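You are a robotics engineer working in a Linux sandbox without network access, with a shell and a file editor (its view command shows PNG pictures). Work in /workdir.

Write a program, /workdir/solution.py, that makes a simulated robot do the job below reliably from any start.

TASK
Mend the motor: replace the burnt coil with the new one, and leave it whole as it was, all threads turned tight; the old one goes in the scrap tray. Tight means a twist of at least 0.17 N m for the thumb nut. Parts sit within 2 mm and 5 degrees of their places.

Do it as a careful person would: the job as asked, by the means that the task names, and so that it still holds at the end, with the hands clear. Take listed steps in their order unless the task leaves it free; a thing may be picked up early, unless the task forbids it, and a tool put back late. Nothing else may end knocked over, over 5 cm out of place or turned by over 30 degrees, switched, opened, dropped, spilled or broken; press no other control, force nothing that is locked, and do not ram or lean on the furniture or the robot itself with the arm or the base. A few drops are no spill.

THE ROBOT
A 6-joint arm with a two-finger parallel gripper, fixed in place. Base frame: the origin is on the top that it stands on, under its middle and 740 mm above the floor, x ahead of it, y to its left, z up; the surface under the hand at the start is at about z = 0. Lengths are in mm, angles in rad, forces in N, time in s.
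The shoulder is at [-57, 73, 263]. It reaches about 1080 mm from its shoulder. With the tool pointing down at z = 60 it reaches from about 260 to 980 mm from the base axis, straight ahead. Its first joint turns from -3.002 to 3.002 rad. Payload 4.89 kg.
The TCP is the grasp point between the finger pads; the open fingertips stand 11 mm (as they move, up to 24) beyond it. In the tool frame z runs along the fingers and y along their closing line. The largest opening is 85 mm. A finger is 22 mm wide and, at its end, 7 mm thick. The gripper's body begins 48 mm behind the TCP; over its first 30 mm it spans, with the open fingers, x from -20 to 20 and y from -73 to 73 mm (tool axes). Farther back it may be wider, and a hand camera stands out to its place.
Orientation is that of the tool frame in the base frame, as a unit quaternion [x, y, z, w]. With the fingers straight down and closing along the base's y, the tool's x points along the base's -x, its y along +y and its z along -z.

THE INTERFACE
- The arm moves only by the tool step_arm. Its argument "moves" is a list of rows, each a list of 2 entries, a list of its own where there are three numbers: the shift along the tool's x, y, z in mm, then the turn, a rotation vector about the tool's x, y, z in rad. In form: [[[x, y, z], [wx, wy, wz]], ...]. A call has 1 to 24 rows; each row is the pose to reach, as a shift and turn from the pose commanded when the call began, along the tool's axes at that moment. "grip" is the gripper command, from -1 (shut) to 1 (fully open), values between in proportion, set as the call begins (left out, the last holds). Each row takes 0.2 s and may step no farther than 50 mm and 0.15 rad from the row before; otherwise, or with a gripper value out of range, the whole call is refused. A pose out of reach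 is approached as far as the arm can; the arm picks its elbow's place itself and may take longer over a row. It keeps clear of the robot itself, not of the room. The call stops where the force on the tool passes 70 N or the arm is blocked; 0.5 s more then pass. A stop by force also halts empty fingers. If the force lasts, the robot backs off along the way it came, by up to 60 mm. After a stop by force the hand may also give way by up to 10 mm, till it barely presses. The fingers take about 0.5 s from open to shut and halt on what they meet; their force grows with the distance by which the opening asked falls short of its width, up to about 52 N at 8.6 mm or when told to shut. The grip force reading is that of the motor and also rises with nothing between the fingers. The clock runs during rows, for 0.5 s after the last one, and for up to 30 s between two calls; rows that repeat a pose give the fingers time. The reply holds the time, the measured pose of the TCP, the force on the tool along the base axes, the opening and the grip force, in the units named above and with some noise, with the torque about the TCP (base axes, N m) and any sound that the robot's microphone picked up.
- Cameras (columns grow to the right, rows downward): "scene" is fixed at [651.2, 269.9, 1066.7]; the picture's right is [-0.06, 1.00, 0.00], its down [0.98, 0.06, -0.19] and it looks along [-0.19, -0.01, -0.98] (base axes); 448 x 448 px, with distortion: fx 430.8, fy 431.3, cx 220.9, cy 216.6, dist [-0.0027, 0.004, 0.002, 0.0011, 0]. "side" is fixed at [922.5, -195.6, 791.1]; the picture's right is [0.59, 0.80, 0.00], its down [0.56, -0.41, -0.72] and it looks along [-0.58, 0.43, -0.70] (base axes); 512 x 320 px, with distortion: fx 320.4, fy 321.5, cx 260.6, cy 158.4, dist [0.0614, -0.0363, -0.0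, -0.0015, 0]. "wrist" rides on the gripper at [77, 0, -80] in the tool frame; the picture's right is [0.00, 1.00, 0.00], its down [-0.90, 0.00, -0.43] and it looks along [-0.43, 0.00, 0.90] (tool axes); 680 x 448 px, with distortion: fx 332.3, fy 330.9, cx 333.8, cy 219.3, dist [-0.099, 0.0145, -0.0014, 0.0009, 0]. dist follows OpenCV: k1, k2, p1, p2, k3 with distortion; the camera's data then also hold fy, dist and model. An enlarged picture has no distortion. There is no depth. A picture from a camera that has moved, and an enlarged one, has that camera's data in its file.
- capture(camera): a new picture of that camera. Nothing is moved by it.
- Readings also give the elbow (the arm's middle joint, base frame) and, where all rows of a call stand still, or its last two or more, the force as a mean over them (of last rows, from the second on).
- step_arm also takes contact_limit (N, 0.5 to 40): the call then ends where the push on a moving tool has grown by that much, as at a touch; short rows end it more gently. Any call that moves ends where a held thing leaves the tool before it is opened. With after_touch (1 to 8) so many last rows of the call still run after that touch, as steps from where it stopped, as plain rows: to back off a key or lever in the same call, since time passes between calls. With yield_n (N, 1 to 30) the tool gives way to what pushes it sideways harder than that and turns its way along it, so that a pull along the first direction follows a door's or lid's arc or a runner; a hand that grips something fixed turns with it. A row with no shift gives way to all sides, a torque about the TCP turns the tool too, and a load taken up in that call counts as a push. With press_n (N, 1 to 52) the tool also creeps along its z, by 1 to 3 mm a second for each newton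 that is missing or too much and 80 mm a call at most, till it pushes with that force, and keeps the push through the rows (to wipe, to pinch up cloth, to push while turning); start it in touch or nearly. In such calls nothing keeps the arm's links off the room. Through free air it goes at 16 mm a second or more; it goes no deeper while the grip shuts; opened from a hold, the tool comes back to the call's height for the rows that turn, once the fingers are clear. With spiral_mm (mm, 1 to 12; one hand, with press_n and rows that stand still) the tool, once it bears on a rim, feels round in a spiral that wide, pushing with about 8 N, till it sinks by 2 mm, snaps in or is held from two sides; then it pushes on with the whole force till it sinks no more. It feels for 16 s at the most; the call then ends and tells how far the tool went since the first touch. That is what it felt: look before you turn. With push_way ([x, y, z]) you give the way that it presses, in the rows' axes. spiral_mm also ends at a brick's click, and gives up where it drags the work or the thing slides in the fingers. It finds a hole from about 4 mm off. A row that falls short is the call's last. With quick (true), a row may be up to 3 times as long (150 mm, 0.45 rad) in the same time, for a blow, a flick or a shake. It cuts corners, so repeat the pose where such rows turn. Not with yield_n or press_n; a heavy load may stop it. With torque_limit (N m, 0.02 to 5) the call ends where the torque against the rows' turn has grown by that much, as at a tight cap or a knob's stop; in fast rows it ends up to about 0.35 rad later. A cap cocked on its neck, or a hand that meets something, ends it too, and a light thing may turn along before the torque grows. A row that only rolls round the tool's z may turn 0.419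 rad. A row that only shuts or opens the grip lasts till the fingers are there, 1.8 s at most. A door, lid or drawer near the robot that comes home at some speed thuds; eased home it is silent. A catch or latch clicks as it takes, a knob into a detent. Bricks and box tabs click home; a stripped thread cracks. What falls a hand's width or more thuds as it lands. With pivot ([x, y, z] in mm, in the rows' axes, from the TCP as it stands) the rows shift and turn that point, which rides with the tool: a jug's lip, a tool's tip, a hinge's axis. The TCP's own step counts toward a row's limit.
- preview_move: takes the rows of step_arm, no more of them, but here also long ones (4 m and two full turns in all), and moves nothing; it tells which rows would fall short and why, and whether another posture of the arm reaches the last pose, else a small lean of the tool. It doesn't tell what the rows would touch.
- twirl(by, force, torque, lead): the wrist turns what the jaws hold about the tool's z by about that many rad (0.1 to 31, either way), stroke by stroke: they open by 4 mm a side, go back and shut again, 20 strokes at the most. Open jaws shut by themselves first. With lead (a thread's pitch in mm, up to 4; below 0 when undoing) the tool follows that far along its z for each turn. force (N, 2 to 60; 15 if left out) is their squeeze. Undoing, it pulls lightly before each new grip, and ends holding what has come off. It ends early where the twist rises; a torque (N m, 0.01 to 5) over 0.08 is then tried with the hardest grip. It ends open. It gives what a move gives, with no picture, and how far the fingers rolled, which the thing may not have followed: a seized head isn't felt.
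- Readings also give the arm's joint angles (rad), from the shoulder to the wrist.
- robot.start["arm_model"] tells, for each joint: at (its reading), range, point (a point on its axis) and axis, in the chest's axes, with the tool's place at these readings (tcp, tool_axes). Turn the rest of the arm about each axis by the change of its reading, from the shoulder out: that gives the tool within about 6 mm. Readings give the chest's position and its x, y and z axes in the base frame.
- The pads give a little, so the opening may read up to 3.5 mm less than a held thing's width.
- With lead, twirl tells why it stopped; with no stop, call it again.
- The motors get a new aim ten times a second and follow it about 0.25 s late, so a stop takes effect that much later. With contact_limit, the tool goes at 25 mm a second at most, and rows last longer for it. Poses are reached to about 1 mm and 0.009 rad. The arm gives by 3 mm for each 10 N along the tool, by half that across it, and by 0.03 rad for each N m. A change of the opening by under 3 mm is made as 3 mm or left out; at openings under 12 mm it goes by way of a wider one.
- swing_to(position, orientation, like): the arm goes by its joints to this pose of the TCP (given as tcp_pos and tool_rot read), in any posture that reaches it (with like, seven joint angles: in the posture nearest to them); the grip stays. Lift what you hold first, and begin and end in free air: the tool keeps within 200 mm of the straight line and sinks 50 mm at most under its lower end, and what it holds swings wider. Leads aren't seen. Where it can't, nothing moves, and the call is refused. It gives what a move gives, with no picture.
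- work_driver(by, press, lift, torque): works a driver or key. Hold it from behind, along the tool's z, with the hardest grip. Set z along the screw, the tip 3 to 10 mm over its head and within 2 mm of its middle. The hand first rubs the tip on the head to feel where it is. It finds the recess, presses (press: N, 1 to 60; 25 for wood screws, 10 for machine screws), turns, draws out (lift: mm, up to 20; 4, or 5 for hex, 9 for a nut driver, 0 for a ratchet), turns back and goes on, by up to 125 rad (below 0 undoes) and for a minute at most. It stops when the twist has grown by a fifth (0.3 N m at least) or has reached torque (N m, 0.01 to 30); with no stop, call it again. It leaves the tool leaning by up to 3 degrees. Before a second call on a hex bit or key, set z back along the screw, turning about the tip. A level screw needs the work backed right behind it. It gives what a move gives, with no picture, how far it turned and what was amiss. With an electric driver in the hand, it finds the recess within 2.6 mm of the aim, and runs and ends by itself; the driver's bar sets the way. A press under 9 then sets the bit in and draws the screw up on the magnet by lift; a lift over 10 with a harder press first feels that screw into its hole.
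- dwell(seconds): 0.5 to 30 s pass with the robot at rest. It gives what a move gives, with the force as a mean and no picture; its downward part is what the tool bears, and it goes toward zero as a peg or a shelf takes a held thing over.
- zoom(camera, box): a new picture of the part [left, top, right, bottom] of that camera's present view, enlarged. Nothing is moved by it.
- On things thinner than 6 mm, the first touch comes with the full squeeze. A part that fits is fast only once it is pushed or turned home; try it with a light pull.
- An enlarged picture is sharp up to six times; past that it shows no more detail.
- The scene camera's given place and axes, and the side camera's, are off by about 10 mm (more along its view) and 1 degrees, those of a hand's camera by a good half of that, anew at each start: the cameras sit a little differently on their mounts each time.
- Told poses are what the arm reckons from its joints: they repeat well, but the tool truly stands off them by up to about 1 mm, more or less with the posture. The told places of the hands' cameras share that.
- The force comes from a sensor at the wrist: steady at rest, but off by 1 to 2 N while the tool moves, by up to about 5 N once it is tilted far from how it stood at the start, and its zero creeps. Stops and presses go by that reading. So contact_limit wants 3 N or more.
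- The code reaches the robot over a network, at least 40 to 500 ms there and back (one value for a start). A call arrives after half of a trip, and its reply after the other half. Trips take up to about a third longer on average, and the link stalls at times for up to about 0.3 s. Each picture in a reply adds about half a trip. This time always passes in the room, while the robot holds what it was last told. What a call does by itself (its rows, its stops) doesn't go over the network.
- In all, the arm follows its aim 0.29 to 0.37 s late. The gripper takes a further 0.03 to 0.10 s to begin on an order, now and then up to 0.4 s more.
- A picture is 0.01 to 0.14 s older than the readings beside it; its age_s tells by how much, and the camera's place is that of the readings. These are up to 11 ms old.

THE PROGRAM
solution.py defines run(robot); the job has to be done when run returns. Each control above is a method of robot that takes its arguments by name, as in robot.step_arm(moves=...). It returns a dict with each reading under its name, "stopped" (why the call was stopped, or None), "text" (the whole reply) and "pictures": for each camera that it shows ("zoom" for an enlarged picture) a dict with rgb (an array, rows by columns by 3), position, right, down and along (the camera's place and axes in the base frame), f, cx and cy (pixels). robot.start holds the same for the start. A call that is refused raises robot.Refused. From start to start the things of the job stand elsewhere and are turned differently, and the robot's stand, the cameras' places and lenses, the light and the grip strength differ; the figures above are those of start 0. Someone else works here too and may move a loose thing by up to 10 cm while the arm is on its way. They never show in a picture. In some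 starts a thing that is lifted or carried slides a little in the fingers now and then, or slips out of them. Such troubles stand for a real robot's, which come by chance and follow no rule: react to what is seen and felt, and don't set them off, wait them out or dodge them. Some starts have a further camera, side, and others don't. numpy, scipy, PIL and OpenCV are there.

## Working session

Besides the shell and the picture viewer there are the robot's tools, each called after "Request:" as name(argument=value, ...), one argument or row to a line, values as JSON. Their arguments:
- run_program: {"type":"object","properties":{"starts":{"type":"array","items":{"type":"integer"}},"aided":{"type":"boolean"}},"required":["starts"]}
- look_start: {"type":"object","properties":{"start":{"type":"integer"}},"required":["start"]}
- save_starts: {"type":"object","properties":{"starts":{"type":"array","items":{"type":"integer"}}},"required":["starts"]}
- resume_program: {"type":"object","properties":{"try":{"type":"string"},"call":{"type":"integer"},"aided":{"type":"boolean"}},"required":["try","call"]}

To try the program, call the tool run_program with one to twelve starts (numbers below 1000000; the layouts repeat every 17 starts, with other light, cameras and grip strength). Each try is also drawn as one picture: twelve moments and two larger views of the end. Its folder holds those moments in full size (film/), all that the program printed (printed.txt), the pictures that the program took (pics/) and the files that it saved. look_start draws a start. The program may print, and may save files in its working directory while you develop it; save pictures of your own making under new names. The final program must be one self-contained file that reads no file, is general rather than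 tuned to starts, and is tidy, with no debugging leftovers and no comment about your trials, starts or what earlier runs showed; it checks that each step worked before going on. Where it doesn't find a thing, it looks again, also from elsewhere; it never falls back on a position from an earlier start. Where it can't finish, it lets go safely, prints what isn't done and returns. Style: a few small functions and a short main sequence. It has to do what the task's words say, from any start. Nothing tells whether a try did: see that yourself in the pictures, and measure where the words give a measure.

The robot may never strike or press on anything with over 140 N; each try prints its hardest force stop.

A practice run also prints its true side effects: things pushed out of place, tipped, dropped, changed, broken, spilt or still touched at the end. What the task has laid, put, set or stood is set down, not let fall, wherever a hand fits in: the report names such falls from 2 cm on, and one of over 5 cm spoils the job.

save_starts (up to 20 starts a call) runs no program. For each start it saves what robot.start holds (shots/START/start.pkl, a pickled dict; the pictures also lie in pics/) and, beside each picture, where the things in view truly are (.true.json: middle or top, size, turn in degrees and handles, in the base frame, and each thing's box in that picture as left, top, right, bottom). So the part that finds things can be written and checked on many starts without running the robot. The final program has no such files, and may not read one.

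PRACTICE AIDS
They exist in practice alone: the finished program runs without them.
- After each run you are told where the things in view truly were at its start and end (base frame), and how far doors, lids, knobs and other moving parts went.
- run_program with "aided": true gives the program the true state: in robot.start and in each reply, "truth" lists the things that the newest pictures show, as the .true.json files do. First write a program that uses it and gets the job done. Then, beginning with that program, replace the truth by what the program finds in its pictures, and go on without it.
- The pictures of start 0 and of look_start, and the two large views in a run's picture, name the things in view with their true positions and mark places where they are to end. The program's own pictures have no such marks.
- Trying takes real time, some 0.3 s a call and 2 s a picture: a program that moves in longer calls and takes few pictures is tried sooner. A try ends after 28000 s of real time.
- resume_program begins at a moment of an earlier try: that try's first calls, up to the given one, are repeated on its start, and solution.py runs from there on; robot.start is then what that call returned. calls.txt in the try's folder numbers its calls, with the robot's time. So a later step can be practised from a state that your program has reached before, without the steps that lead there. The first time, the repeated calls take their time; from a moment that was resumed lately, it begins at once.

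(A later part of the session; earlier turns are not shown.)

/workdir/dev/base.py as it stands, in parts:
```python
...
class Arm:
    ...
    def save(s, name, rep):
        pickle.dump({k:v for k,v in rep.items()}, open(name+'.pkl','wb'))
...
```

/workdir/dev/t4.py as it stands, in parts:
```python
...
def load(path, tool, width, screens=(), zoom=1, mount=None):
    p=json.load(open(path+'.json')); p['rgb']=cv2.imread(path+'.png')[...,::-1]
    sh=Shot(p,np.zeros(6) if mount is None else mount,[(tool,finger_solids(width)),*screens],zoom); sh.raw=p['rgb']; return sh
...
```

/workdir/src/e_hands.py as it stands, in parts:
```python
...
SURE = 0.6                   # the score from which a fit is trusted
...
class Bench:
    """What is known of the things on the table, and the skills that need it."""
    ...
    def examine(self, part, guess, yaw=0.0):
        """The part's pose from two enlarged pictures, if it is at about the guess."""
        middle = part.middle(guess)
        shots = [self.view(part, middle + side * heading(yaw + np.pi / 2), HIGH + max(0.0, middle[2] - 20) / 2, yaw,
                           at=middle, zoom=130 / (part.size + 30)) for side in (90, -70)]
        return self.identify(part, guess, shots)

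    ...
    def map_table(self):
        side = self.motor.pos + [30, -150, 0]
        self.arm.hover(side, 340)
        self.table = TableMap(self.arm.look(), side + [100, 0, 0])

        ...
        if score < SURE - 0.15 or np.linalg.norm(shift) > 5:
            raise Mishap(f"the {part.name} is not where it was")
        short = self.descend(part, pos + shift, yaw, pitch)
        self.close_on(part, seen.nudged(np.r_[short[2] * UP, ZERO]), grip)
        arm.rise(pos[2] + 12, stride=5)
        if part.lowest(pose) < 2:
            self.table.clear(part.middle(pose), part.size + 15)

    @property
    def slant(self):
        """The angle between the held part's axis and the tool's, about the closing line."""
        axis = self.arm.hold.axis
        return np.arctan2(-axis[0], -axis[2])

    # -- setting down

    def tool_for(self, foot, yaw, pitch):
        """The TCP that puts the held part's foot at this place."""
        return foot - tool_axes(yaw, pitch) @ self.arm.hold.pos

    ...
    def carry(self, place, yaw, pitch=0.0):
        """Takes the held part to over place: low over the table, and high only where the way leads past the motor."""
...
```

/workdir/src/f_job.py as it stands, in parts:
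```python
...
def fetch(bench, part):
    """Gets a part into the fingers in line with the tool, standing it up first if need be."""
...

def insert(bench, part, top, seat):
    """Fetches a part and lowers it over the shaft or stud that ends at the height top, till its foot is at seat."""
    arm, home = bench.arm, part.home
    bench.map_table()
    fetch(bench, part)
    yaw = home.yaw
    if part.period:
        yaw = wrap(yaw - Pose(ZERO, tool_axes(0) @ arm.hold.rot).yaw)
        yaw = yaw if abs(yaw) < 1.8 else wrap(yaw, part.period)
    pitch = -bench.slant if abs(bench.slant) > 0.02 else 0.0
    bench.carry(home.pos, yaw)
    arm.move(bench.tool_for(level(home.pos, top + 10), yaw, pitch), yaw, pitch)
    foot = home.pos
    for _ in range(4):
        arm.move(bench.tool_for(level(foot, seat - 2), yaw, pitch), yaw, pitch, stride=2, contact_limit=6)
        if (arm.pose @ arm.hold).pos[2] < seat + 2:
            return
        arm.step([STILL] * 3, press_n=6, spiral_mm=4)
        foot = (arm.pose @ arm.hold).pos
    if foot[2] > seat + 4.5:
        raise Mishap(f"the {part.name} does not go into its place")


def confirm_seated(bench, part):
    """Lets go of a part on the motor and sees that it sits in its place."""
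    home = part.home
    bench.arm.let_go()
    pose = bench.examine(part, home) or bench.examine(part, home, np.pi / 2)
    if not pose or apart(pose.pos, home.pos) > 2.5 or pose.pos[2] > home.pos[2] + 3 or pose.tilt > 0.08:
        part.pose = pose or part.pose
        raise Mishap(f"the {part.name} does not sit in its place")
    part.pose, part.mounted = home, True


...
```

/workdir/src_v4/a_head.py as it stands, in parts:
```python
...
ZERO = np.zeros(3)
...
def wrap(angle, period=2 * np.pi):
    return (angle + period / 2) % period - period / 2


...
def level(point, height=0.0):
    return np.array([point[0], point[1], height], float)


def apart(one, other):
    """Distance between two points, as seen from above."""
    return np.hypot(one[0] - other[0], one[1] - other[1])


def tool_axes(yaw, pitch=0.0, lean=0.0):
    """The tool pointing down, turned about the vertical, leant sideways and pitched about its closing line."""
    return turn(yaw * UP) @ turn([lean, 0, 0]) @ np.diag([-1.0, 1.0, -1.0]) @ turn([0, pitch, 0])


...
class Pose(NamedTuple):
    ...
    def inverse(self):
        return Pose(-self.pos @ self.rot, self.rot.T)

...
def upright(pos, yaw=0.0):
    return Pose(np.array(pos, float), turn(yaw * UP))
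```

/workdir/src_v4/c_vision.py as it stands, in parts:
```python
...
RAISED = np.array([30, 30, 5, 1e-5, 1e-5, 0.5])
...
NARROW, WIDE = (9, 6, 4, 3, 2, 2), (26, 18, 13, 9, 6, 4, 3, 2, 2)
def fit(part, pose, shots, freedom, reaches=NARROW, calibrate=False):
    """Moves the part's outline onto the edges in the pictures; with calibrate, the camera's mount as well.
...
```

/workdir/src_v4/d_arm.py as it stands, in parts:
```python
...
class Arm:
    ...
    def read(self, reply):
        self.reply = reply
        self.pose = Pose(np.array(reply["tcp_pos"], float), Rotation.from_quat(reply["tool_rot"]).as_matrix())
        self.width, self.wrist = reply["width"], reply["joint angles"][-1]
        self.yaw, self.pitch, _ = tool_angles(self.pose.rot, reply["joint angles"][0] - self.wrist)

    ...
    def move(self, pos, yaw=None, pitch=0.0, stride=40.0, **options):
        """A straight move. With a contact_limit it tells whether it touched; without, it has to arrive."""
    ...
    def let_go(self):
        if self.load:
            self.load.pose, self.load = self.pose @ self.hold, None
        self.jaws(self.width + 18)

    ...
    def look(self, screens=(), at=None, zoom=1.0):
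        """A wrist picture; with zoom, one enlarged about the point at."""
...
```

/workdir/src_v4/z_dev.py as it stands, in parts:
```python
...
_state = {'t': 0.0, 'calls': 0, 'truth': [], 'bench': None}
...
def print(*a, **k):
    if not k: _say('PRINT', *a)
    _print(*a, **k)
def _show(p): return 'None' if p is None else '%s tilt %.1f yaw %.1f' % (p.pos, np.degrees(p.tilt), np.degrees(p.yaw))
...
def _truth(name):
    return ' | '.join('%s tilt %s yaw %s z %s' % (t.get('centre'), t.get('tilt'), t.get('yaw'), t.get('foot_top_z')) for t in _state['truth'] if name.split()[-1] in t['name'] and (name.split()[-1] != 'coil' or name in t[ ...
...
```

```bash
cd /workdir; cp -r src src_v2; python3 - <<'EOF'
import re
def sub(path, old, new):
    s=open(path).read(); assert s.count(old)==1, (path, old, s.count(old)); open(path,'w').write(s.replace(old,new))
sub('src/e_hands.py', '''    @property
    def slant(self):''', '''    def review_hold(self):
        """Sees whether the held part has turned in the fingers."""
        arm = self.arm
        seen, score = fit(arm.load, arm.pose @ arm.hold, [arm.look()], RAISED, WIDE)
        if score > SURE - 0.1:
            arm.hold = Pose(arm.hold.pos, arm.pose.rot.T @ seen.rot)

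    @property
    def slant(self):''')
sub('src/f_job.py', '''def insert(bench, part, top, seat):
    """Fetches a part and lowers it over the shaft or stud that ends at the height top, till its foot is at seat."""
    arm, home = bench.arm, part.home
    bench.map_table()
    fetch(bench, part)
    yaw = home.yaw
    if part.period:
        yaw = wrap(yaw - Pose(ZERO, tool_axes(0) @ arm.hold.rot).yaw)
        yaw = yaw if abs(yaw) < 1.8 else wrap(yaw, part.period)
    pitch = -bench.slant if abs(bench.slant) > 0.02 else 0.0
    bench.carry(home.pos, yaw)
    arm.move(bench.tool_for(level(home.pos, top + 10), yaw, pitch), yaw, pitch)
    foot = home.pos
''', '''def aligning_yaw(arm):
    """The tool's yaw at which the held part is turned as it belongs in the motor."""
    part = arm.load
    if not part.period:
        return part.home.yaw
    yaw = wrap(part.home.yaw - Pose(ZERO, tool_axes(0) @ arm.hold.rot).yaw)
    return yaw if abs(yaw) < 1.8 else wrap(yaw, part.period)


def insert(bench, part, top, seat):
    """Fetches a part and lowers it over the shaft or stud that ends at the height top, till its foot is at seat."""
    arm, foot = bench.arm, part.home.pos
    bench.map_table()
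    fetch(bench, part)
    bench.carry(foot, aligning_yaw(arm))
    if part.period:
        bench.review_hold()
    yaw, pitch = aligning_yaw(arm), -bench.slant if abs(bench.slant) > 0.02 else 0.0
    arm.move(bench.tool_for(level(foot, top + 10), yaw, pitch), yaw, pitch)
''')
sub('src/f_job.py', '''def confirm_seated(bench, part):
    """Lets go of a part on the motor and sees that it sits in its place."""
    home = part.home
    bench.arm.let_go()
    pose = bench.examine(part, home) or bench.examine(part, home, np.pi / 2)
    if not pose or apart(pose.pos, home.pos) > 2.5 or pose.pos[2] > home.pos[2] + 3 or pose.tilt > 0.08:
''', '''def is_seated(part, pose):
    off = part.home.inverse() @ pose
    turned = abs(wrap(off.yaw, part.period)) if part.period else 0.0
    return apart(off.pos, ZERO) < 2.5 and off.pos[2] < 3 and off.tilt < 0.08 and turned < 0.06


def confirm_seated(bench, part):
    """Lets go of a part on the motor and sees that it sits in its place."""
    home = part.home
    bench.arm.let_go()
    pose = bench.examine(part, home) or bench.examine(part, home, np.pi / 2)
    if not (pose and is_seated(part, pose)):
''')
EOF
cat > dev/x19.py <<'EOF'


# dev only: a wrong belief about the turn in the fingers, before or after the look
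_rng = [None]; _seen = set()
_review = Bench.review_hold
def _spoil(arm):
    a = np.radians(_rng[0].uniform(5, 14)) * _rng[0].choice([-1, 1])
    arm.hold = arm.hold @ upright(ZERO, a); return round(np.degrees(a), 1)
def _review2(self):
    arm = self.arm; first = arm.load.name not in _seen; _seen.add(arm.load.name)
    a = _spoil(arm) if first else 0
    before = arm.pose @ arm.hold
    _review(self)
    after = arm.pose @ arm.hold
    print('LOOK', arm.load.name, 'spoilt', a, 'believed %.1f seen %.1f score %.2f' % (np.degrees(before.yaw), np.degrees(after.yaw), _state['score']), 'TRUE', _truth(arm.load.name))
    if first and _state['late']: print('LATE', _spoil(arm))
Bench.review_hold = _review2
_is_seated = is_seated
def is_seated(part, pose):
    r = _is_seated(part, pose); print('SEAT', part.name, r, _show(part.home.inverse() @ pose), 'TRUE', _truth(part.name)); return r
_plan = plan
def plan(bench):
    seed = int(bench.arm.robot.start['pictures']['wrist']['rgb'].sum()) % 100000
    _rng[0] = np.random.default_rng(seed); _state['late'] = seed % 3 > 0
    p = _plan(bench)
    return p[:6] + [p[8], p[12]]
EOF
./mk.sh dev/x19.py
python3 -c "
from PIL import Image
import glob
ims=[]
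for r in ('065_start1026','065_start1029'):
    fs=sorted(glob.glob(f'/workdir/runs/{r}/pics/*_zoom.png'),key=lambda f:int(f.split('/')[-1].split('_')[0]))[-6:-4]
    ims+=[Image.open(f).convert('RGB') for f in fs]
m=Image.new('RGB',(1360,900))
for k,i in enumerate(ims): m.paste(i,((k%2)*680,(k//2)*450))
m.save('/tmp/m.png')
"
```

```text
1373 solution.py
f5c40ddfcbe76c64e1492d92ab96349b  solution.py
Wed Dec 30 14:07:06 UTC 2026
```

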